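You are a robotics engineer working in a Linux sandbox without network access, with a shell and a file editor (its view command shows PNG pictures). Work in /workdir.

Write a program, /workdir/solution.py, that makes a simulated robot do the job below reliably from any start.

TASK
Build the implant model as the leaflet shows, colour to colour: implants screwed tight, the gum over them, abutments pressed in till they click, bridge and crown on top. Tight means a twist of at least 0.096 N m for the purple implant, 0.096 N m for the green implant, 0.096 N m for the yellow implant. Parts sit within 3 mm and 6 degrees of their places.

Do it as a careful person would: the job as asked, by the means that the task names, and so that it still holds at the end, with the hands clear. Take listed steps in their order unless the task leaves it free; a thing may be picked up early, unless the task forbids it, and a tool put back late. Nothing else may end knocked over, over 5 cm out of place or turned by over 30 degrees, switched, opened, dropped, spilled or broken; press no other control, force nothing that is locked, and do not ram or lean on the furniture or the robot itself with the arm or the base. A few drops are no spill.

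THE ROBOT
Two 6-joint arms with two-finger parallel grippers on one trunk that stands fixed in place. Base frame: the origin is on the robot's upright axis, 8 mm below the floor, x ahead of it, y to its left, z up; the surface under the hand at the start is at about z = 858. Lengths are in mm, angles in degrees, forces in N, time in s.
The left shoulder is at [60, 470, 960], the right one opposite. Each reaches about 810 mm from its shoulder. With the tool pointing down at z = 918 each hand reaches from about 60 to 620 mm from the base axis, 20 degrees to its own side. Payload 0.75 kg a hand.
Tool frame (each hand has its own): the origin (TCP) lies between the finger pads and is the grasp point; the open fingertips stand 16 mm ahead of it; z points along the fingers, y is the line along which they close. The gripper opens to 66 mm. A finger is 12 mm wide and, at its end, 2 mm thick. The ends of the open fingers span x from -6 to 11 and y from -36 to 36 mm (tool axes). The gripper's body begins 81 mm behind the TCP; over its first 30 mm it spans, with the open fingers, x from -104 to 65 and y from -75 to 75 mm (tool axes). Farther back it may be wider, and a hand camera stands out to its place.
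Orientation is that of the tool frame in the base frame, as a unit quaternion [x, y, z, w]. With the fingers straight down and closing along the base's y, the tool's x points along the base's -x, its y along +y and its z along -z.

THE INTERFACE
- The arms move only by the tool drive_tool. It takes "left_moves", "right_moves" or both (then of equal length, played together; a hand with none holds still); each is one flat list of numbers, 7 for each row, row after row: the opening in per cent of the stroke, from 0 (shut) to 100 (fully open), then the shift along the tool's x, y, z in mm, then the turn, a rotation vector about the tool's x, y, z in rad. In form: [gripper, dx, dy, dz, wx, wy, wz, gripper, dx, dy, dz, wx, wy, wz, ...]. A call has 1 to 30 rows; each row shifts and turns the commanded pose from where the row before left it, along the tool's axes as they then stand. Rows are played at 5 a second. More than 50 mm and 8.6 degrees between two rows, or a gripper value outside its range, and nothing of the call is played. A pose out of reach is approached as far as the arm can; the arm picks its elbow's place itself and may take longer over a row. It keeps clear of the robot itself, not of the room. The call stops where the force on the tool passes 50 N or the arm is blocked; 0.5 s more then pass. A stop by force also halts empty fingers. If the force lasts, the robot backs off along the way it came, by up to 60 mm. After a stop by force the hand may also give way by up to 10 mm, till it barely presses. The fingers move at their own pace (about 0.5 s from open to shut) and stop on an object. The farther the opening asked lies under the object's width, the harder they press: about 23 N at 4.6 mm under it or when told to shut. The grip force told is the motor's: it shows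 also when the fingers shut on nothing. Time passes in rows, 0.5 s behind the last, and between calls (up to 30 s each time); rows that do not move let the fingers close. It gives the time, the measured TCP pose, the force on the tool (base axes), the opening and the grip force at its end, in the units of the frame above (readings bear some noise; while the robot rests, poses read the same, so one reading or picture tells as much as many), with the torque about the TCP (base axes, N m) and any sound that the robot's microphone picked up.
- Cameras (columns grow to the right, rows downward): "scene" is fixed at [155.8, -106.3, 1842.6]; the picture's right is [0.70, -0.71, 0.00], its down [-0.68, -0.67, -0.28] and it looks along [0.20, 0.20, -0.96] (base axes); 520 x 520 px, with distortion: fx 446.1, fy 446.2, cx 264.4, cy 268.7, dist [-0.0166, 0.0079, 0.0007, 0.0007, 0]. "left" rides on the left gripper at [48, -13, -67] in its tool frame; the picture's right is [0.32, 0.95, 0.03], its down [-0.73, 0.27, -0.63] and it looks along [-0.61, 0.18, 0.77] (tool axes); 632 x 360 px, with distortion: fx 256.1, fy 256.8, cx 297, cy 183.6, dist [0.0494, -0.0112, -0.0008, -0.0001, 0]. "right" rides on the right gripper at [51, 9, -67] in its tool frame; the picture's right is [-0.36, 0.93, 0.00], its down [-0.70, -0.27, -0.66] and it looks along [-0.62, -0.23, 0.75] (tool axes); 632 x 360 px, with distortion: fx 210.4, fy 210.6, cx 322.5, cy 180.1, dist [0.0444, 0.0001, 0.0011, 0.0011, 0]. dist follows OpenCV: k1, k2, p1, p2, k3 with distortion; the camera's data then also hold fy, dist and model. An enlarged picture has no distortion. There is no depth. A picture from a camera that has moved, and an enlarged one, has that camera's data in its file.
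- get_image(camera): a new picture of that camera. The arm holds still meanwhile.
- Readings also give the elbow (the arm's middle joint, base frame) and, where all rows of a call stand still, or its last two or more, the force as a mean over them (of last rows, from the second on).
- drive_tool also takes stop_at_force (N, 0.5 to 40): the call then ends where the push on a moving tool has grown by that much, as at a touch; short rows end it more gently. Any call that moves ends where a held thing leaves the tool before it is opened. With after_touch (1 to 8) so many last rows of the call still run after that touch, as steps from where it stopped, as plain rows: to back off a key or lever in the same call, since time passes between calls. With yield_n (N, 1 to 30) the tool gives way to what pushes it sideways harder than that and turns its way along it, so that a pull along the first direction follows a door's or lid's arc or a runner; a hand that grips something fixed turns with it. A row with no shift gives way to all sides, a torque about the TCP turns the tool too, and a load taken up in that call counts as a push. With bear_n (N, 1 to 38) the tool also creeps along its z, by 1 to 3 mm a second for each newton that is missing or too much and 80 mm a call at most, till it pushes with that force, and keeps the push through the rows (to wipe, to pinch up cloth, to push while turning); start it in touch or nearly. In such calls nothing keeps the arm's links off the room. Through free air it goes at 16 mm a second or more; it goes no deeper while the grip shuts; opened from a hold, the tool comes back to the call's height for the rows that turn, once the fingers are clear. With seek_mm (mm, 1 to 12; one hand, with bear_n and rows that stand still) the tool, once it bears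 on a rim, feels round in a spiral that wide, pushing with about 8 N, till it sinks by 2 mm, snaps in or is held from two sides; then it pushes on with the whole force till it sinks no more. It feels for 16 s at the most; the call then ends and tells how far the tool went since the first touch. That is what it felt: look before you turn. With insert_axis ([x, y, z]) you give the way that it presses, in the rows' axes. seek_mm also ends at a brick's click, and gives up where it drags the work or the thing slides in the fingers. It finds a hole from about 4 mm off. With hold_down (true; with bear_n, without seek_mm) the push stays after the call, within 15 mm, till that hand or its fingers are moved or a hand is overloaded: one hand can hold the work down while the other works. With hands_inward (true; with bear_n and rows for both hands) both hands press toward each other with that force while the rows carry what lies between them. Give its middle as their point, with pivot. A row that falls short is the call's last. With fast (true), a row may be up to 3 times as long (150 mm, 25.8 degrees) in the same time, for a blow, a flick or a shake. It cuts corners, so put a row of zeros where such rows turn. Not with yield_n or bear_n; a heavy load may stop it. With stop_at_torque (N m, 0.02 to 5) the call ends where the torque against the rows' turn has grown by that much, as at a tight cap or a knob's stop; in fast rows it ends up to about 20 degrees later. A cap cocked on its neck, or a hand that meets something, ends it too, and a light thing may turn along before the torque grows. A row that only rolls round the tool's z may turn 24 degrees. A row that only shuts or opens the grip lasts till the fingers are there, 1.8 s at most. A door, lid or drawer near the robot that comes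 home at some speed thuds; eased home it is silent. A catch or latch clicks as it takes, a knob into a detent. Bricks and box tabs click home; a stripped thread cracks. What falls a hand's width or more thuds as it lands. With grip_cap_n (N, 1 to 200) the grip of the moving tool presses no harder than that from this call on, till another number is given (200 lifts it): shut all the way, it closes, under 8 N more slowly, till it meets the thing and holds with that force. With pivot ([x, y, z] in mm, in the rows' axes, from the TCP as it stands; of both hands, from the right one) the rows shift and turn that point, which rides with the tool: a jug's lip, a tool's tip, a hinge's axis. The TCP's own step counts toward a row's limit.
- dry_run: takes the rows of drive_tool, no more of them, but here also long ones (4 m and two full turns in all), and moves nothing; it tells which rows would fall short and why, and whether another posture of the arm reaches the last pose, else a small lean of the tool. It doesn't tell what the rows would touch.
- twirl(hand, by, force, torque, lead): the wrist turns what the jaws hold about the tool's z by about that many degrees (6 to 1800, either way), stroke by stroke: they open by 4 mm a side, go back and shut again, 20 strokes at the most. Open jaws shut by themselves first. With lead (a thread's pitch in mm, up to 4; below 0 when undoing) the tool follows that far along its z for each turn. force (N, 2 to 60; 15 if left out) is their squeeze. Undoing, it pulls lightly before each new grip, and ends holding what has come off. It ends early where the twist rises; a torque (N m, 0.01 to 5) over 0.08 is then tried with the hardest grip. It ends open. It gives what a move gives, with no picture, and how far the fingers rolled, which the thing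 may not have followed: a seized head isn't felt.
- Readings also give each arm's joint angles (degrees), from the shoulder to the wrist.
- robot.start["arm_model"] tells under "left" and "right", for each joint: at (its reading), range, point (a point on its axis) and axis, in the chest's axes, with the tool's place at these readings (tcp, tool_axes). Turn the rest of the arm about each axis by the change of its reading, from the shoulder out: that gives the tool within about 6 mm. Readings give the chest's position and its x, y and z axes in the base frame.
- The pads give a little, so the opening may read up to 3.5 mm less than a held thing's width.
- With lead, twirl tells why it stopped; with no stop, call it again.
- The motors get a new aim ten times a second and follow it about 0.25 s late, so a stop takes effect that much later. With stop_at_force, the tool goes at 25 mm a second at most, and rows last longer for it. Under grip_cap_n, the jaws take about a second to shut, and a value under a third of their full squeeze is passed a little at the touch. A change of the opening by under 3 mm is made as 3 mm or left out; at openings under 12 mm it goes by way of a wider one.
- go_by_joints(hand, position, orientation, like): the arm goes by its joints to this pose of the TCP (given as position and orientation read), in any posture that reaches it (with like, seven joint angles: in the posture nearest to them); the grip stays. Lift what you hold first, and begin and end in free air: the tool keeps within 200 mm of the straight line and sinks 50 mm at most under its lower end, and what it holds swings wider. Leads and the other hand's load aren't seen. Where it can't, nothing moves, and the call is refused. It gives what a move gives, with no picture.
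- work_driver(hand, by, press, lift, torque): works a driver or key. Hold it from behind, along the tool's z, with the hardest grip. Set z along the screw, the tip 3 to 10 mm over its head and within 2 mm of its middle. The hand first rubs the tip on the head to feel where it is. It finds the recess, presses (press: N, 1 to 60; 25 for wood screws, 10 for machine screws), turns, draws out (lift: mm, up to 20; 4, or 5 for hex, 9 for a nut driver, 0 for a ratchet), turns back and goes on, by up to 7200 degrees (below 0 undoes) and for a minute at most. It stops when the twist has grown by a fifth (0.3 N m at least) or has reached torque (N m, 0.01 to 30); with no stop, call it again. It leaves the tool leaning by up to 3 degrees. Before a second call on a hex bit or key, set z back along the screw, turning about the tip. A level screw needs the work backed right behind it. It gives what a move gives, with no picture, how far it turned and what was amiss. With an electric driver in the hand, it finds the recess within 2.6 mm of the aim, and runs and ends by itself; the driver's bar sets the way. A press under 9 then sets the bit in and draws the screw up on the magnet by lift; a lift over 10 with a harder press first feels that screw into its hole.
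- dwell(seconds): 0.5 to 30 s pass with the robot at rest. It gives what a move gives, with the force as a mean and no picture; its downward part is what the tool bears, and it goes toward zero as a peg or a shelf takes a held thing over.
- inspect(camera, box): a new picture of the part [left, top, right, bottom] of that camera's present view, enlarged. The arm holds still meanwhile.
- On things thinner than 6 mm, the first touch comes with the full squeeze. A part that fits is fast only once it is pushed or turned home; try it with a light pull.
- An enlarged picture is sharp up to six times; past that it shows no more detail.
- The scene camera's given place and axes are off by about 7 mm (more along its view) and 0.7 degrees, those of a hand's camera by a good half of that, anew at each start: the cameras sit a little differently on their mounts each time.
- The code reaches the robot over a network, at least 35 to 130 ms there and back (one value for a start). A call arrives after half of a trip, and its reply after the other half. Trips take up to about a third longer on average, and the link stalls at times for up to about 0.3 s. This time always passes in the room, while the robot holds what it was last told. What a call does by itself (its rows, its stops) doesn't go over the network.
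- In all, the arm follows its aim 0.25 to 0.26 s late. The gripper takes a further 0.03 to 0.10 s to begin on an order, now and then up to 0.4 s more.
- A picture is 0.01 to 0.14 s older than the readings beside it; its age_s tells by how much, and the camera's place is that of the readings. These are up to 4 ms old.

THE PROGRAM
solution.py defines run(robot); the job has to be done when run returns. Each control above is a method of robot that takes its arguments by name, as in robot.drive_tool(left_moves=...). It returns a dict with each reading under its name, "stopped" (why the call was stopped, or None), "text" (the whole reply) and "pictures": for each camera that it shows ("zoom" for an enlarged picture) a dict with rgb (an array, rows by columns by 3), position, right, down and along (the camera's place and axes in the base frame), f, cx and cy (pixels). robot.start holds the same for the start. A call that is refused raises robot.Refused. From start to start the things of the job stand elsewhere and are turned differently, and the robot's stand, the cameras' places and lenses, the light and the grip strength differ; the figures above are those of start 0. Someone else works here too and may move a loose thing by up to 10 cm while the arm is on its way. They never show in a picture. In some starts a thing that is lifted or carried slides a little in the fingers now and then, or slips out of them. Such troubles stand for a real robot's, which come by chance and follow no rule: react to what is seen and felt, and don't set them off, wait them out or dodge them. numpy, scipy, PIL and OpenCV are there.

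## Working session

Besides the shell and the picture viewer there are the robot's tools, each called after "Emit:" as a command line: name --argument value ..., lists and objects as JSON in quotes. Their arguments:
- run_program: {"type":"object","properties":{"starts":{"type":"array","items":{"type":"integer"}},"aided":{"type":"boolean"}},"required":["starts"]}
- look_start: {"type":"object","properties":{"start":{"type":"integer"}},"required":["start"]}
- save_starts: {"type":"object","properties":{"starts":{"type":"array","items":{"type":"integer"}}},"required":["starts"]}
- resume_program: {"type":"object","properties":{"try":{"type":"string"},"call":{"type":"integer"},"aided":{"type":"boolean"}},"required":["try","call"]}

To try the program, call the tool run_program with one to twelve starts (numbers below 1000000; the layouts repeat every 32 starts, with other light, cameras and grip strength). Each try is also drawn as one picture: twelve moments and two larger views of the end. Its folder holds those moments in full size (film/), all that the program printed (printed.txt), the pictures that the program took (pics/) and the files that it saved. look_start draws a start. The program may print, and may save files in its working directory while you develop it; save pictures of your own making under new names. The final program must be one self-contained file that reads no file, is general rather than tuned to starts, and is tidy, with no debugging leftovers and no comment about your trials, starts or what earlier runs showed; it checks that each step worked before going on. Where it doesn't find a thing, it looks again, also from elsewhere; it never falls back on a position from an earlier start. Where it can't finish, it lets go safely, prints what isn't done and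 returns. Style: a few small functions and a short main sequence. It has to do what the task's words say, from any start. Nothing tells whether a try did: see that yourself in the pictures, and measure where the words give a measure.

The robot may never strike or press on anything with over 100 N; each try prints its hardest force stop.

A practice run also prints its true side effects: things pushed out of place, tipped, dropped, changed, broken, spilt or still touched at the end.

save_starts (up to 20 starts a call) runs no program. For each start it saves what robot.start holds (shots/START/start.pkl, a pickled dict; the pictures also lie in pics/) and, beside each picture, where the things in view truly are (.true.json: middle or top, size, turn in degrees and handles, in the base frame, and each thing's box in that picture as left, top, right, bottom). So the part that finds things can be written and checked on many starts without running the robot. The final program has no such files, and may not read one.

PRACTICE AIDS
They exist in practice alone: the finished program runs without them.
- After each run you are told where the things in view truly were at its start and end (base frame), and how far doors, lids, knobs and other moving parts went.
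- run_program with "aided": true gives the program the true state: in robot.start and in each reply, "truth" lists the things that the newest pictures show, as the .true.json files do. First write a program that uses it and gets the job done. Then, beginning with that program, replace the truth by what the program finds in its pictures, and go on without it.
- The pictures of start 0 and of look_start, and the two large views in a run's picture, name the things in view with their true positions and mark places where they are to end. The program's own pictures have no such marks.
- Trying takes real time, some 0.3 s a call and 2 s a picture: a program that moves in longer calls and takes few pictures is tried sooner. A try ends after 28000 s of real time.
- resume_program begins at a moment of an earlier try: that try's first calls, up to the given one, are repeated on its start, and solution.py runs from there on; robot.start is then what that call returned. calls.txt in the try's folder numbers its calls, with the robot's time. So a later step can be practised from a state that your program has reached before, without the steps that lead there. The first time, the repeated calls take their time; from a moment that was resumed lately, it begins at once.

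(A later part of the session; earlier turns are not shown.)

```bash
cd /workdir && cat src/60*
```

```text
# ---------------------------------------------------------------- the bench: what is where, and ways between it


class Trouble(Exception):
    """A step that can't be done."""


class Bench:
    def __init__(self, robot):
        self.robot, self.scene = robot, Camera(robot, "scene")
        self.arms = [Arm(robot, "left"), Arm(robot, "right")]
        self.things, self.homes = make_things(), {}
        self.jaw, self.table, self.top, self.fences = self.things["jaw"], 850.0, None, []

    def other(self, arm):
        return self.arms[arm is self.arms[0]]

    def nearest_arm(self, point):
        return min(self.arms, key=lambda arm: norm(arm.shoulder - point))

    def grow(self, factor):
        for thing in self.things.values():
            thing.resize(1 if thing.kind == "lamp" else thing.scale * factor)

    def seat(self, part, level):
        """The pose of a part over its place, at a level above the jaw's top."""
        x = {"gum": 0, "bridge": 21, "crown": HOLE_X["yellow"]}.get(part.kind, HOLE_X.get(part.colour))
        return self.jaw.place @ pose(position=part.scale * np.array([x, 0, JAW_TOP + level]))

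    def fix(self, part, level):
        """Notes a part as mounted; the gum counts as a piece of the jaw from then on."""
        part.level, part.place = level, self.seat(part, level)
        if part.kind == "gum":
            self.jaw.models[0] += [(corners + JAW_TOP * Z, *rest) for corners, *rest in part.models[0]]
            self.jaw.colour, part.place = part.colour, None
            self.jaw.resize(self.jaw.scale)

    def found(self, thing, place):
        thing.place = place
        self.homes.setdefault(thing, place)
        for part in self.things.values():
            if part.level is not None and part.place is not None:
                part.place = self.seat(part, part.level)

    def loose(self, without):
        """The things, but one, that may be lifted."""
        return [t for t in self.things.values() if t.place is not None and t.level is None and t is not without
                and t.kind not in ("jaw", "leaflet", "lamp")]

    def rivals(self, thing):
        """The things that this one may be mistaken for."""
        return [t for t in self.things.values()
                if t.colour == thing.colour and t is not thing and t.level is None and t.kind != "lamp"]

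    def solids(self, *without):
        things = [(t.shape, t.place) for t in self.things.values() if t.place is not None and t not in without]
        return things + [body for arm in self.arms if arm not in without for body in arm.bodies()]

    def room(self, arm, joints, opening, without=(), load=None):
        """For each posture, the arm's least gap to the things, and to the table."""
        points, radii = arm.balls(joints, opening, load)
        flat, sizes = points.reshape(-1, 3), np.tile(radii, len(points))
        gaps = [shape.room(place, flat, sizes) for shape, place in self.solids(arm, *without) + self.fences]
        return np.min(gaps, axis=0).reshape(len(points), -1).min(1), (points[..., 2] - radii).min(1) - self.table


def routes(arm, goal):
    yield [goal]
    for lift in (25, 50, 90, 150):
        yield [arm.dipped((arm.joints + goal) / 2, -lift), goal]
        yield [arm.dipped(arm.joints, -lift), arm.dipped(goal, -lift), goal]
    for lift, shoulder, elbow in itertools.product((50, 120), (-15, -40), (80, 110)):
        tucked = [np.r_[end[0], shoulder, elbow, end[3:]] for end in (arm.joints, goal)]
        yield [arm.dipped(arm.joints, -lift), *tucked, arm.dipped(goal, -lift), goal]
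    random = np.random.default_rng(0)
    for spread in np.linspace(5, 30, 150):
        first, last = arm.dipped(arm.joints, -random.uniform(0, 80)), arm.dipped(goal, -random.uniform(0, 80))
        between = np.linspace(first, last, 5)[1:-1:2] + random.normal(0, spread, (2, 6))
        yield [first, *np.clip(between, LOWEST, HIGHEST), last, goal]


def travel(bench, arm, goal):
    """Takes an arm to a posture by the lowest way that keeps clear of everything."""
    best, least = None, 12.0
    for route in routes(arm, goal):
        postures = subdivide(np.array([arm.joints, *route]))
        things, table = bench.room(arm, postures, arm.width, [arm.held], arm.load())
        gaps = np.minimum(things, table - 8)
        gone = np.r_[0, np.cumsum(abs(np.diff(postures, axis=0)).max(1))]
        lack = np.max(np.minimum(18, np.minimum(gaps[0] + gone / 2, gaps[-1] + (gone[-1] - gone) / 2)) - gaps)
        if lack < least:
            best, least = route, lack
        if lack < 1:
            break
    return best is not None and arm.follow(best, .7 if arm.held else 1)


def park(bench, *arms):
    for arm in arms or bench.arms:
        if abs(arm.joints - arm.parked).max() > 8:
            if not any(travel(bench, arm, arm.parked) for _ in range(3)):
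                raise Trouble(f"the {arm.name} arm found no free way back")
            arm.jump(arm.parked)


# ---------------------------------------------------------------- finding things

AREAS = {"jaw": (3000, 25000), "gum": (1500, 16000), "bridge": (1500, 12000), "crown": (400, 5000),
         "stand": (1200, 25000), "lamp": (2000, 16000), "implant": (60, 2500), "abutment": (40, 2000)}


def leaning(bench, thing, view, spot):
    """The best pose and score of a round part as it stands or leans in its hole, if that is near the spot."""
    if not thing.round or norm((bench.seat(thing, 0)[:3, 3] - spot)[:2]) > 60:
        return None, 0
    starts = bench.seat(thing, ENTRY[thing.kind] - 3) @ pose(np.array(attitudes(10, 60) + attitudes(32, 30)))
    starts = [*starts, bench.seat(thing, SEATED[thing.kind])]
    return max((fit_seen(thing, start, view, [2, 2, 2, 8, 8, 8], 4) for start in starts), key=lambda found: found[1])


def fit_seen(thing, start, view, slack, reach):
    """A fit that counts less if most of the thing is hidden."""
    place, score = thing.fit(start, view, slack, reach)
    if .3 < score < .8:
        place, score = thing.fit(place, view, slack, 3)
    seen, whole = outline(thing.shape, place, view)
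    return place, score * min(1, len(seen) / (.4 * whole + 1))


def recognise(bench, thing, view, spot, way, *ignored):
    """Tries the attitudes of a thing on the patch near a spot; returns the best pose and its score."""
    view.behind(bench.solids(thing, *ignored))
    reach, best = .7 * thing.shape.radius, leaning(bench, thing, view, spot)
    rounds = (thing.attitudes, False, 0), (thing.odd, False, .04), (thing.odd and thing.attitudes + thing.odd, True, .08)
    for rotations, on_top, doubt in rounds:
        slack = [10, 10, 10, 20, 20, 20] if thing.round or doubt else [15, 15, 4, 1, 1, 10]
        guesses = [thing.resting(turn(Z, way) @ rotation, spot, bench.table) for rotation in rotations]
        guesses = [overlay(thing.shape, grounded(bench, thing, guess, view, on_top), view, reach) for guess in guesses]
        for guess, _ in sorted(guesses, key=lambda guess: -guess[1])[:6]:
            place, score = fit_seen(thing, grounded(bench, thing, guess, view, on_top), view, slack, 4 + reach / 10)
            if score - doubt > best[1]:
                far = norm(place[:3, 3] - view.eye) > 400
                best = grounded(bench, thing, place, view, on_top) if far else place, score - doubt
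            if best[1] > .85:
                return best
    return best


def grounded(bench, thing, place, view, on_top):
    """Slides a pose along the sight line to the table, or as far above it as keeps it out of the other things.

    With on_top, it ends in front of them all."""
    core = apply(place, {"implant": 37, "abutment": 16}.get(thing.kind, 8) * thing.scale * Z)
    lifts = np.arange(0, 120 if thing.odd else 1, 1.5) + bench.table - thing.lowest(place)
    steps = np.outer(lifts, (core - view.eye) / min(core[2] - view.eye[2], -1))
    free = np.ones(len(steps), bool)
    for other in bench.things.values():
        if other.kind in ("jaw", "stand", "gum") and other.place is not None:
            free &= other.shape.room(other.place, core + steps, np.full(len(steps), 5.0)) > 0
    return shifted(place, steps[np.argmax(np.minimum.accumulate(free[::-1])[::-1] if on_top else free)])


def search(bench, thing, camera, views):
    """Looks closely at each patch in the views that may be the thing; sets its place if it is found.

    A patch counts the less, the better it also suits another thing of that colour."""
    level, radius = bench.table + min(thing.shape.half[2], 25), min(thing.shape.radius, 120)
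    spots, best = [], (None, 0)
    for view in views:
        for spot, way in blobs(view.behind(bench.solids(thing)), thing.colour, level, AREAS[thing.kind]):
            if 180 < spot[0] < 850 and all(norm(spot - other) > 12 for other, _ in spots):
                spots.append((spot, way))
    last_seen = [350, 0, 0] if thing.place is None else thing.middle()
    for spot, way in sorted(spots, key=lambda s: norm(s[0] - last_seen)):
        view = camera.look([spot], 1.2 * radius + 15)
        place, score = recognise(bench, thing, view, spot, way)
        if score > .6:
            rival = max([.5] + [recognise(bench, other, view, spot, way, thing)[1] for other in bench.rivals(thing)])
            if score > rival - .06 * (score > .8):
                best = max(best, (place, score - (rival - .5) / 2), key=lambda found: found[1])
        if best[1] > .8:
            break
    if best[0] is not None:
        bench.found(thing, best[0])
    return best[0] is not None


def overview(bench):
    return [bench.scene.look([[480, y, bench.table]], 290, balance=True) for y in (0, 300, -280)]


def find_leaflet(bench):
    leaflet, behind = bench.things["leaflet"], bench.jaw.place[:3, 3] + [260, 120, 0]
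    view, found = bench.scene.look([behind + 100 * Z], 380).behind(bench.solids(leaflet)), []
    for scale, yaw in itertools.product((.95, .975, 1, 1.025), range(-110, -69, 10)):
        leaflet.resize(scale)
        guess = overlay(leaflet.shape, pose(turn(Z, yaw), behind), view, 160)[0]
        found.append((*leaflet.fit(overlay(leaflet.shape, guess, view, 40)[0], view, [40, 40, 3, 1, 1, 8], 25), scale))
    leaflet.place, _, scale = max(found, key=lambda f: f[1])
    leaflet.resize(scale)


def find_lamps(bench):
    """A lamp may stand on either side of the leaflet, which may hide it from the scene camera."""
    for name, side in (("left lamp", -1), ("right lamp", 1)):
        spot = apply(bench.things["leaflet"].place, 280 * side * X)
        if not search(bench, bench.things[name], bench.scene, [bench.scene.look([spot], 200)]):
            peek(bench, bench.things[name], spot, (200, 450))
    park(bench)


def survey(bench):
    find_leaflet(bench)
    find_lamps(bench)
    views = overview(bench)
    for kind in ("stand", "gum", "bridge", "crown", "implant", "abutment"):
        for thing in bench.things.values():
            if thing.kind == kind:
                search(bench, thing, bench.scene, views)
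    feet = np.vstack([t.corners() for t in bench.things.values() if t.place is not None])[:, :2]
    bench.fences, bench.top = [], Piece([(*foot, z) for foot in feet[ConvexHull(feet).vertices] for z in (0, 2000)])


def stays(bench, thing, views):
    """Whether one of the views shows a thing where it is thought to be."""
    return thing.place is not None and any(
        fit(thing.shape, thing.place, view.behind(bench.solids(thing)), [2, 2, 1, 1, 1, 2], 3)[1] > .6
        for view in views if view.holds(view.project(thing.middle())))


def peek(bench, thing, spot, distances=(200, 300)):
    """Looks for a thing round a spot with the nearer hand's camera."""
    arm = bench.nearest_arm(spot)
    park(bench, bench.other(arm))
    arm.opening = WIDEST
    posture = view_along(bench, arm, spot, distances, -Z)
    return travel(bench, arm, posture) and search(bench, thing, arm.camera, [arm.camera.look()])


def sweep(bench, thing):
    """Looks for a thing with the hands' cameras, all over the table."""
    spots = [bench.jaw.place[:3, 3] + [x, y, 0] for x in (0, 140) for y in range(-375, 400, 150)]
    spots.sort(key=lambda spot: spot[1] if thing.place is None else norm(spot - thing.middle()))
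    return any(peek(bench, thing, spot) for spot in spots)


def refresh(bench, wanted):
    """With the arms out of the way, finds again whatever is no longer in its place."""
    for _ in range(2):
        park(bench)
        views = overview(bench)
        lost = [t for t in bench.things.values() if t.level is None and t.kind not in ("leaflet", "lamp")
                and not (stays(bench, t, views) or search(bench, t, bench.scene, views))]
        lost = [t for t in lost if (t is wanted or t.place is None) and not sweep(bench, t)]
        if wanted not in lost:
            return
        for thing in bench.rivals(wanted):
            thing.place = None
    raise Trouble(f"the {wanted.name} was not found")


# ---------------------------------------------------------------- calibration on the jaw


def free(bench, arm, postures, distance):
    """Those of the postures that are within reach and that far from everything."""
    postures = postures[joint_margin(postures) > 0][:500]
    if len(postures):
        postures = postures[np.minimum(*bench.room(arm, postures, arm.opening, [arm.held], arm.load())) > distance]
    return postures


def viewpoints(bench, arm, target, distances):
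    """Free postures in which the hand's camera faces the target."""
    random = np.random.default_rng(0)
    gazes = Rotation.random(20000, rng=random).as_matrix()
    eyes = target - gazes[:, :, 2] * random.uniform(*distances, (len(gazes), 1))
    tools = pose(gazes @ turn(X, -12), eyes) @ inv(arm.camera.mount)
    postures = arm.solve(tools[(gazes[:, 2, 2] < -.5) & (tools[:, 2, 2] < -.4)])
    return free(bench, arm, postures[joint_margin(postures) > 3], 22)


def view_along(bench, arm, target, distances, way):
    """The viewpoint from which the camera looks most nearly that way."""
    return max(viewpoints(bench, arm, target, distances), default=arm.joints,
               key=lambda joints: (arm.tool_at(joints) @ arm.camera.mount)[:3, 2] @ way)


def unlike(postures, start, count):
    """Some of the postures, as different from each other as may be."""
    chosen = [start]
    for _ in range(min(count, len(postures))):
        chosen.append(postures[norm((postures[:, None] - chosen) * SWEEP, axis=2).min(1).argmax()])
    return chosen[1:]


def sight_jaw(bench, arm):
    """Pictures the jaw from all round; returns the joints and the jaw's pose in the camera for each view."""
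    jaw, sights, fingers = bench.jaw, [], []
    postures = unlike(viewpoints(bench, arm, jaw.middle(), (180, 300)), arm.joints, 12)
    while postures:
        postures.sort(key=lambda joints: abs(joints - arm.joints).max())
        if not travel(bench, arm, postures.pop(0)):
            continue
        view = arm.camera.look(balance=True).behind(arm.bodies())
        place = overlay(jaw.shape, jaw.place, view, 60)[0]
        for reach in (12, 8, 3):
            place, score = jaw.fit(place, view, [20, 20, 20, 5, 5, 5], reach)
        if score > .6:
            sights.append((arm, arm.joints, inv(view.camera) @ place))
        place, score = fit(fingertips(arm.width), arm.tool, view.behind([]), [4, 4, 4, .3, .3, .3], 8)
        fingers.append(inv(view.camera) @ place)
    park(bench, arm)
    return sights, np.median(fingers, axis=0)[:3, 3]


def calibrate(bench):
    """Finds the joints' offsets, the cameras' true seats, the things' size and the table's height."""
    jaw, cameras = bench.jaw, [arm.camera for arm in bench.arms] + [bench.scene]
    view = bench.scene.look(jaw.corners(), 15).behind(bench.solids(jaw))
    from_above = inv(view.camera) @ jaw.fit(jaw.place, view, [20, 20, 40, 3, 3, 3], 5)[0]
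    (left, right), fingers = zip(*[sight_jaw(bench, arm) for arm in bench.arms])
    sights, weights = left + right, np.ones((len(left + right), 1))

    def unpack(x):
        mounts = [moved(camera.mount, step) for camera, step in zip(cameras, x[12:30].reshape(3, 6))]
        return x[:12].reshape(2, 6), mounts, pose(turn(Z, x[33]), x[30:33]), 1 + x[34] / 100

    def misses(x):
        offsets, mounts, place, growth = unpack(x)
        seen = [(arm.tool_at(joints + offsets[bench.arms.index(arm)]) @ mounts[bench.arms.index(arm)], sight)
                for arm, joints, sight in sights] + [(mounts[2], from_above)]
        out = np.array([gap(place, camera @ pose(sight[:3, :3], growth * sight[:3, 3])) for camera, sight in seen])
        return np.r_[np.ravel(out[:-1] * weights / np.repeat([.5, .25], 3)), out[-1] / [1, 1, 2, .4, .4, .1],
                     np.ravel([apply(mount, seen) for mount, seen in zip(mounts, fingers)]) / .5,
                     x[:30] / ([1, .7, .7, 3, 3, 3] * 2 + [4, 4, 4, .5, .5, .5] * 2 + [8, 8, 12, .7, .7, .7])]

    x = np.r_[np.zeros(30), jaw.place[:3, 3], heading(jaw.place[:, 0]), 0]
    for _ in range(3):
        result = least_squares(misses, x, method="lm", x_scale=1.0, max_nfev=300)
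        x, spread = result.x, norm(result.fun[:6 * len(sights)].reshape(-1, 6), axis=1, keepdims=True) / weights
        weights = 1 / np.hypot(1, (spread / 4) ** 2)
    offsets, mounts, jaw.place, growth = unpack(x)
    for camera, mount in zip(cameras, mounts):
        camera.mount = mount
    for arm, offset in zip(bench.arms, offsets):
        arm.offsets = arm.offsets + offset
        arm.note(arm.reply)
    bench.grow(growth)
    bench.table = jaw.place[2, 3]
    return min(len(left), len(right)) > 4 and np.median(spread) < 4


def prepare(bench):
    for arm in bench.arms:
        arm.jump(arm.parked)
    for scale in (.96, .92, 1, .88, 1.04, .94, .98):
        bench.grow(scale / bench.jaw.scale)
        if search(bench, bench.jaw, bench.scene, overview(bench)):
            bench.fences = [(Shape(fence_model()), pose(turn(Z, -90), bench.jaw.place[:3, 3]))]
            if calibrate(bench):
                return survey(bench)
    raise Trouble("the jaw model was not seen well enough")
```

```bash
cd /workdir && cat src/70* src/80*
```

```text
# ---------------------------------------------------------------- choosing grasps

HOVER = 24.0
Grasp = collections.namedtuple("Grasp", "tool width merit")
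Reach = collections.namedtuple("Reach", "score arm tool opening width place")
SNUG, ROOMY, CRAMPED = [(4, 0)], [(7, 0)], [(7, 0), (3.5, 0), (6, 3), (6, -3)]


def grasp(point, facing, lean, roll, depth):
    """The tool's pose on a part: the pads close on a point, `depth` mm ahead of the TCP."""
    return pose(turn(Z, facing) @ turn(X, roll) @ turn(Y, 180 + lean), point) @ pose(position=(-3.3, 0, -depth))


def round_grasps(part):
    """Across the part, best with its lower end towards the camera, or end to end.

    Each seat: height, radius, the leans from the axis, depths and merit."""
    shank = 7 + COLOURS.index(part.colour)
    seats, blind = {"implant": ([(37, 12, 0, 180, (6, 9), 0), (40, 12, 0, 60, (10.5,), -3),
                                 (19, shank, 75, 180, (8, 11), -3), (9, shank, 60, 180, (10,), -5)], 1),
                    "abutment": ([(22.5, 7, 0, 90, (9.5, 11), 0), (10.5, 11, 0, 180, (8, 11), -3)], 3)}[part.kind]
    for height, radius, least, most, depths, merit in seats:
        for lean, depth in itertools.product(np.arange(-172.5, 181, 7.5), depths):
            if least <= abs(lean) <= most:
                yield Grasp(grasp(height * part.scale * Z, 0, lean, 0, depth), 2 * radius * part.scale,
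                            merit - .6 * (depth - depths[0]) - blind * (35 < lean < 95))
    for facing, depth in itertools.product((0, 180), (9, 12)):
        tool = pose(turn(X, 90), part.shape.middle) @ grasp(0 * Z, facing, 0, 0, depth)
        yield Grasp(tool, 2 * part.shape.half[2], -8)


def flat_grasps(part):
    """Across the part; a bridge also from top to bottom. Each seat: place along the part, facing and merit."""
    seats, height, width, depth = {"gum": ([(15, 0, 0), (40, 0, -2), (-42, 0, -2)], 8, 48, 10),
                                   "bridge": ([(0, 0, 0), (42, 0, -4), (-42, 0, -4)], 16, 38, 6),
                                   "crown": ([(0, 0, 0), (0, 90, -3)], 16, 37.5, 6)}[part.kind]
    leans = range(-50, 51, 10) if part.kind == "gum" else range(-170, 181, 10)
    for (x, facing, merit), flip, lean in itertools.product(seats, (0, 180), leans):
        point, merit = np.array([x, 0, height]) * part.scale, merit - (min(abs(lean), 60) / 40) ** 2
        for roll in (0, -12, 12):
            yield Grasp(grasp(point, facing + flip, lean, roll, depth), width * part.scale, merit - abs(roll) / 2)
        if part.kind == "bridge":
            yield Grasp(grasp(point, flip, lean, 90, 14), 33 * part.scale, merit)


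def stand_grasps(stand):
    half = stand.shape.half
    for face, x, flip, lean in itertools.product(range(4), (0, -40, 40), (0, 180), (0, -20, 20, -40, 40)):
        width, height = half[[2, 1] if face % 2 else [1, 2]]
        tool = pose(turn(X, 90 * face), stand.shape.middle) @ grasp([x, 0, height - 7], flip, lean, 0, 8)
        yield Grasp(tool, 2 * width, -abs(x) / 20)


@functools.lru_cache(None)
def grasps(thing):
    kind = round_grasps if thing.round else stand_grasps if thing.kind == "stand" else flat_grasps
    return Grasp(*map(np.array, zip(*kind(thing))))


def twins(part, place):
    """The poses in which the part looks just the same."""
    if part.round:
        place = pose(turn(Z, heading(place[:, 2])) @ turn(Y, angle(place[:3, 2], Z)), place[:3, 3])
    return place @ pose(turn(Z, np.arange(0, 360, 15 if part.round else 180 if part.colour == "ivory" else 360)))


def raised(tools, height):
    """Tool poses drawn up in the plane of the fingers."""
    up = Z - tools[..., :3, 1] * tools[..., 2:3, 1]
    return pose(tools[..., :3, :3], tools[..., :3, 3] + height * up / norm(up, axis=-1, keepdims=True))


def straddles(part, place, tools, opening):
    """Whether the open fingers pass by the part itself on their way down to these poses."""
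    tips = hand_balls(opening)[hand_balls(opening)[:, 2] > -15]
    tools = np.array([raised(tools, height) for height in (0, 5, 10, 16)])
    points = tips[:, :3] @ tools[..., :3, :3].swapaxes(-1, -2) + tools[..., None, :3, 3]
    gaps = part.shape.room(place, points.reshape(-1, 3), np.resize(tips[:, 3], points.size // 3))
    return gaps.reshape(points.shape[:3]).min(axis=(0, 2)) > 1.5


def rate(bench, arm, part, place, tools, opening):
    """Scores tool poses at a part by their room, reach and lean; those that can't be had get minus infinity."""
    postures = np.array([arm.solve(raised(tools, height)) for height in (0, 9, HOVER)])
    margins, scores = joint_margin(postures).min(0), np.full(len(tools), -np.inf)
    some = np.flatnonzero(margins > 0)
    some = some[straddles(part, place, tools[some], opening)]
    if len(some):
        room = bench.room(arm, postures[:, some].reshape(-1, 6), opening, [part])
        gaps, floor = np.reshape(room, (2, 3, -1)).min(1)
        floor += np.clip(bench.table - part.lowest(place), 0, 4)
        lean = np.degrees(np.arccos(-tools[some, 2, 2].clip(-1)))
        score = 4 * np.log(gaps.clip(1, 8) / 8) + 5 * (gaps - 1).clip(None, 0) + floor.clip(None, 0)
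        score += (margins[some].clip(0, 10) - 10) / 4
        score -= (lean / 50) ** 2 + 6 * abs(tools[some, 2, 1])
        score += 2 * (apart(tools[some], part.favourite) < 14) - 4 * sum(apart(tools[some], t) < 20 for t in part.missed)
        scores[some] = np.where((gaps > -3) & (floor > -1.5), score, -np.inf)
    return scores


def reaches(bench, arm, part, place, spreads, only=None, roll=.6):
    """For each grasp of the part at that place, the best way for the arm to have it, if there is one.

    spreads: the gaps that the open fingers may leave on each side, with a sideways shift."""
    holds, found = grasps(part), {}
    which = np.arange(len(holds.tool)) if only is None else np.array(list(only), int)
    tools = (twins(part, place)[:, None] @ holds.tool[which]).reshape(-1, 4, 4)
    which = np.resize(which, len(tools))
    keep = (tools[:, 2, 2] < -.05) & (abs(tools[:, 2, 1]) < roll)
    for (side, shift), width in itertools.product(spreads, set(holds.width[which[keep]])):
        some, opening = keep & (holds.width[which] == width), min(width + 2 * side, WIDEST)
        poses = tools[some] @ pose(position=shift * Y)
        scores = rate(bench, arm, part, place, poses, opening) - abs(shift) / 2 - abs(side - spreads[0][0]) / 2
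        for k, tool, score in zip(which[some], poses, scores + holds.merit[which[some]]):
            if score > (found[k].score if k in found else -np.inf):
                found[k] = Reach(score, arm, tool, opening, width, place)
    return found


def carry_to(bench, arm, place, spreads):
    """The way to have the held part at a place without changing the grasp, if there is one."""
    like = apart(twins(arm.held, arm.held.place)[:, None] @ grasps(arm.held).tool, arm.tool).min(0).argmin()
    return reaches(bench, arm, arm.held, place, spreads, [like], .9 if toppled(arm.held) else .3).get(like)


def best_pair(takes, puts):
    """The best (score, take, put) that share a grasp."""
    pairs = [(takes[k].score + puts[k].score, takes[k], puts[k]) for k in takes.keys() & puts.keys()]
    return max(pairs, key=lambda pair: pair[0], default=(-np.inf, None, None))


def clearance(thing, place, solids):
    points = np.linspace(thing.shape.corners[::5], np.roll(thing.shape.corners[::5], 7, axis=0), 9).reshape(-1, 3)
    return min(shape.room(at, apply(place, points), np.zeros(len(points))).min() for shape, at in solids)


def neighbours(part, things, distance):
    """Those of the things that are within a distance of the part, the nearest first."""
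    gaps = {thing: clearance(part, part.place, [(thing.shape, thing.place)]) for thing in things}
    return [thing for thing in sorted(gaps, key=gaps.get) if gaps[thing] < distance]


def lies_on(thing, base):
    offset = (apply(inv(base.place), thing.middle()) - base.shape.middle) / base.shape.half
    return max(abs(offset[:2])) < 1 and offset[2] > .2


def toppled(part):
    """By how many degrees a bridge has rolled over, if it is too far to be set upright in one go."""
    roll = abs(heading(part.place[2, 2:0:-1]))
    return roll if part.kind == "bridge" and roll > 50 else 0


def rests(part):
    """How to lay a part down: as it mostly lies, or else a step nearer to that, from which it may topple on."""
    if part.kind == "crown" and part.place[2, 2] < -.7:
        return [turn(X, 90), turn(Y, 90)]
    roll = max(step for step in (0, 36, 92, 125) if step <= .85 * toppled(part))
    return [turn(X, roll) @ part.attitudes[0]] * 3


def free_places(bench, part):
    """Poses on the table, clear of everything, in random order."""
    random, solids = np.random.default_rng(0), bench.solids(part, *bench.arms)
    spots = bench.jaw.place[:3, 3] + random.uniform([-100, -330, 15], [170, 400, 15], (900, 3))
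    sizes = np.full(len(spots), part.shape.half[1] + 12)
    gaps = np.min([shape.room(place, spots, sizes) for shape, place in solids], axis=0)
    spots = spots[(gaps > 15) & (bench.top.room(spots, 0 * sizes) < -25)]
    spots = spots[np.argsort(norm(spots - bench.jaw.place[:3, 3], axis=1) * random.uniform(.2, 1, len(spots)))]
    for spot, rest in itertools.product(spots, rests(part)):
        place = part.resting(turn(Z, random.uniform(0, 360)) @ rest, spot, bench.table + toppled(part) / 30)
        if clearance(part, place, solids) > 14:
            yield place


def insertions(bench, arm, part, goal):
    """The ways to have a part at its goal; a nearly straight arm counts less, as it can't be placed finely."""
    return {k: put._replace(score=put.score - max(43 - arm.solve(put.tool)[2], 0) ** 2 / 12)
            for k, put in reaches(bench, arm, part, goal, SNUG, roll=.1).items()}


def plan_move(bench, part, goal, direct=True):
    """A take and a put: straight to the goal, or else to a place on the table from which the goal can be reached."""
    takes = {arm: reaches(bench, arm, part, part.place, CRAMPED) for arm in bench.arms}
    puts = {arm: insertions(bench, arm, part, goal) for arm in bench.arms}
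    best = max((best_pair(takes[arm], puts[arm] if direct else {}) for arm in bench.arms), key=lambda pair: pair[0])
    roll = .9 if toppled(part) else .24
    for count, place in enumerate(itertools.islice(free_places(bench, part), 400)):
        if best[0] > -8 - count / 20 or not any(takes.values()):
            break
        there = {arm: reaches(bench, arm, part, place, ROOMY, {*takes[arm], *puts[arm]}, roll) for arm in bench.arms}
        onward = max(-50 - abs(place[1, 3]) / 20, *(best_pair(there[arm], puts[arm])[0] for arm in bench.arms))
        for arm in bench.arms:
            score, take, put = best_pair(takes[arm], there[arm])
            best = max(best, (score / 2 + onward - 3, take, put), key=lambda pair: pair[0])
    return best[1:]


def plan_aside(bench, thing, part):
    """A take and a put that move a thing a little away from a part; a stand stays near where it first was."""
    solids, home, places = bench.solids(thing, part, *bench.arms), bench.homes[thing], []
    now = clearance(part, part.place, [(thing.shape, thing.place)])
    for way, far, spin in itertools.product(range(0, 360, 30), (15, 25, 35), (0, -12, 12)):
        place = moved(thing.place, np.r_[turn(Z, way)[:, 0] * far, 0, 0, spin])
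        middle, turned = apply(place, thing.shape.middle), 90 - abs(90 - angle(place[:3, 0], home[:3, 0]))
        strays = thing.kind == "stand" and (norm(middle - apply(home, thing.shape.middle)) > 37 or turned > 15)
        gain = clearance(part, part.place, [(thing.shape, place)]) - now
        if gain > 7 and not strays and bench.top.room(middle[None], np.zeros(1)) < -5:
            places.append((gain + 3 * min(clearance(thing, place, solids), 5) - far / 10 - abs(spin) / 6, place))
    takes = {arm: reaches(bench, arm, thing, thing.place, CRAMPED) for arm in bench.arms}
    pairs = [(worth, best_pair(takes[arm], reaches(bench, arm, thing, place, SNUG, takes[arm])))
             for worth, place in sorted(places, key=lambda p: -p[0])[:15] for arm in bench.arms]
    return max(pairs, key=lambda p: p[0] + p[1][0] / 2, default=(0, [None] * 3))[1][1:]


# ---------------------------------------------------------------- handling


def refit(thing, start, view, slack, axes=np.eye(3)):
    """Fits a thing from where it is thought to be, or else from where its colours are."""
    found = thing.fit(start, view, slack, 4, axes)
    if found[1] > .8:
        return found
    start = thing.fit(overlay(thing.shape, start, view, 15)[0], view, slack, 8, axes)[0]
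    other = thing.fit(start, view, slack, 4, axes)
    return other if other[1] > found[1] + .1 else found


def visible(bench, arm, joints, thing):
    """How many points of a thing's outline the hand's camera would see from a posture."""
    tool = arm.tool_at(joints)
    hand = [(hand_shape(round(arm.width)), tool)] + ([(arm.held.shape, tool @ arm.grasp)] if arm.held else [])
    view = View(arm.camera.whole, tool @ arm.camera.mount, 1).behind(hand + bench.solids(thing, arm, arm.held))
    return len(outline(thing.shape, thing.place, view)[0])


def glimpse(bench, arm, thing):
    """Measures a thing anew with the hand's camera; tells whether it was about where it was thought to be."""
    view = arm.camera.look(thing.corners(), 10).behind(bench.solids(thing))
    level = not thing.round and abs(thing.place[2, :3]).max() > .998
    found = refit(thing, thing.place, view, [5, 5, 3, .5, .5, 5] if level else [5, 5, 3, 10, 10, 10])
    if found[1] < .7 and thing.odd:
        anew = recognise(bench, thing, view, thing.middle(), heading(thing.place[:, 0]))
        found = max(found, anew, key=lambda f: f[1])
    if found[1] > .55:
        bench.found(thing, found[0])
    return found[1] > .55


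def visit(bench, arm, thing, near):
    """Measures a thing from a posture with a good view, close to a given one; tells whether it was seen."""
    tool = arm.tool_at(near)
    beside = np.array([arm.solve(shifted(tool, side * tool[:3, 1])) for side in range(-75, 76, 25)])
    postures = [near, *free(bench, arm, beside, 10), *viewpoints(bench, arm, thing.middle(), (150, 240))[:40]]
    postures.sort(key=lambda joints: norm((joints - near) * SWEEP) - min(visible(bench, arm, joints, thing), 140))
    return any(travel(bench, arm, joints) and glimpse(bench, arm, thing) for joints in postures[:15:5])


def hover(bench, arm, posture):
    """Measures the jaw's place anew and takes the arm to a posture that depends on it."""
    return visit(bench, arm, bench.jaw, posture()) and travel(bench, arm, posture())


def check_hold(bench, arm):
    """Tells whether the part is seen in the hand, and measures how it sits, as it may have slid or swung."""
    part = arm.held
    if not part or part.kind == "stand":
        return bool(part)
    view, axes = arm.camera.look(part.corners(), 12).behind(bench.solids(part)), arm.tool[:3, :3]
    best = part.fit(part.place, view, [2, .5, 2, 1.5, 6, 1.5], 4, axes)
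    for swung, slid in itertools.product((0, 25, -25, 50, -50, 75, -75), (0 * Z, 7 * Z, 7 * X, -7 * X)):
        if best[1] > .72:
            break
        place = arm.tool @ pose(turn(Y, swung), PADS + slid) @ pose(position=-PADS) @ arm.grasp
        for reach in (8, 4):
            place, score = part.fit(place, view, [3, .7, 3, 2, 10, 2], reach, axes)
        best = (place, score) if score > best[1] + .08 else best
    if best[1] > .4:
        part.place, arm.grasp = best[0], inv(arm.tool) @ best[0]
    return best[1] > .4


def descend(arm, tool, height, tolerance):
    """Lines the hand up over a pose, then sinks on to it; tells whether nothing was in the way."""
    above = raised(tool, height)
    if abs(tool[2, 1]) < .1:
        above = arm.tool_at(arm.dipped(arm.solve(tool), -height))
    arm.settle(above, [tolerance, tolerance, 4, 2, 2, 2])
    arm.follow([arm.joints + arm.solve(tool) - arm.solve(above)], .15)
    if arm.tool[2, 3] - tool[2, 3] < 10:
        arm.settle(tool, [1.5, 1.5, 1.2, 3, 3, 3], tries=5)
    return arm.tool[2, 3] - tool[2, 3] < 4 and not arm.bears()


def take_up(bench, part, take):
    arm, arm.opening = take.arm, take.opening
    park(bench, bench.other(arm))
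    if travel(bench, arm, arm.solve(raised(take.tool, HOVER))) and descend(arm, take.tool, HOVER, 1.0):
        arm.grip(0)
        if abs(arm.width - take.width + 1.5) < 4.5:
            arm.held, arm.grasp, arm.source = part, inv(arm.tool) @ part.place, take
            arm.grasp[1, 3] -= apply(arm.grasp, part.shape.middle)[1]
            arm.rise(10 if part.kind == "stand" else 40)
            return check_hold(bench, arm) or bool(arm.held)
    part.missed.append(take.tool)
    let_go(arm, min(arm.width + 6, take.opening))
    return False


def let_go(arm, opening, height=40):
    arm.held = None
    arm.grip(opening)
    if abs(arm.tool[2, 1]) > .3:
        arm.follow([arm.solve(raised(arm.tool, height))], .2)
    arm.dip(-height, .3)


def fetch(bench, part, plan):
    """Takes a part in hand, planning anew after each close look; returns where it is to be put."""
    take, put = plan()
    for leeway in (16, 24, 32, np.inf, np.inf):
        arm = take.arm if take else bench.nearest_arm(part.middle())
        park(bench, bench.other(arm))
        if take:
            arm.opening, part.favourite = take.opening, take.tool
            if not travel(bench, arm, arm.solve(raised(take.tool, HOVER + 14))):
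                part.missed.append(take.tool)
        if not (take and glimpse(bench, arm, part) or visit(bench, arm, part, arm.joints) or sweep(bench, part)):
            break
        for other in neighbours(part, [bench.jaw, *bench.loose(part)], 20):
            if visible(bench, arm, arm.joints, other) > 40:
                glimpse(bench, arm, other)
        take, put = plan()
        if take is None:
            break
        if take.arm is arm and apart(take.tool, part.favourite) < leeway:
            return put if take_up(bench, part, take) else None
    return None


def tool_for(part, grasp, place, like):
    """The tool pose, nearest to a given one, that brings a part in that grasp to a place."""
    held = like @ grasp
    if part.round:
        return pose(swing(held[:3, 2], place[:3, 2]) @ held[:3, :3], place[:3, 3]) @ inv(grasp)
    return min(twins(part, place), key=lambda twin: apart(twin, held)) @ inv(grasp)


def set_down(bench, put):
    """Lowers the held part to a resting place and lets go."""
    arm, part = put.arm, put.arm.held
    tool = tool_for(part, arm.grasp, put.place, put.tool)
    if travel(bench, arm, arm.dipped(arm.solve(tool), -15)) and (check_hold(bench, arm) or arm.held):
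        arm.dip(part.lowest(part.place) - part.lowest(put.place) + 3)
        let_go(arm, put.opening)


def put_away(bench):
    """Lays whatever is still in a hand on a free spot of the table, or else where it came from."""
    for arm in bench.arms:
        for place in itertools.islice(free_places(bench, arm.held), 400) if arm.held else ():
            if put := carry_to(bench, arm, place, ROOMY):
                set_down(bench, put)
            if not arm.held:
                break
        if arm.held:
            set_down(bench, arm.source)


def shift_by_plan(bench, thing, plan):
    if put := fetch(bench, thing, plan):
        set_down(bench, put)
    return put is not None


def make_room(bench, part):
    """Moves the nearest thing that hems a part in a little away from it; tells whether there was one to move."""
    return any(shift_by_plan(bench, thing, lambda: plan_aside(bench, thing, part))
               for thing in neighbours(part, bench.loose(part), 16) if not lies_on(part, thing))
```

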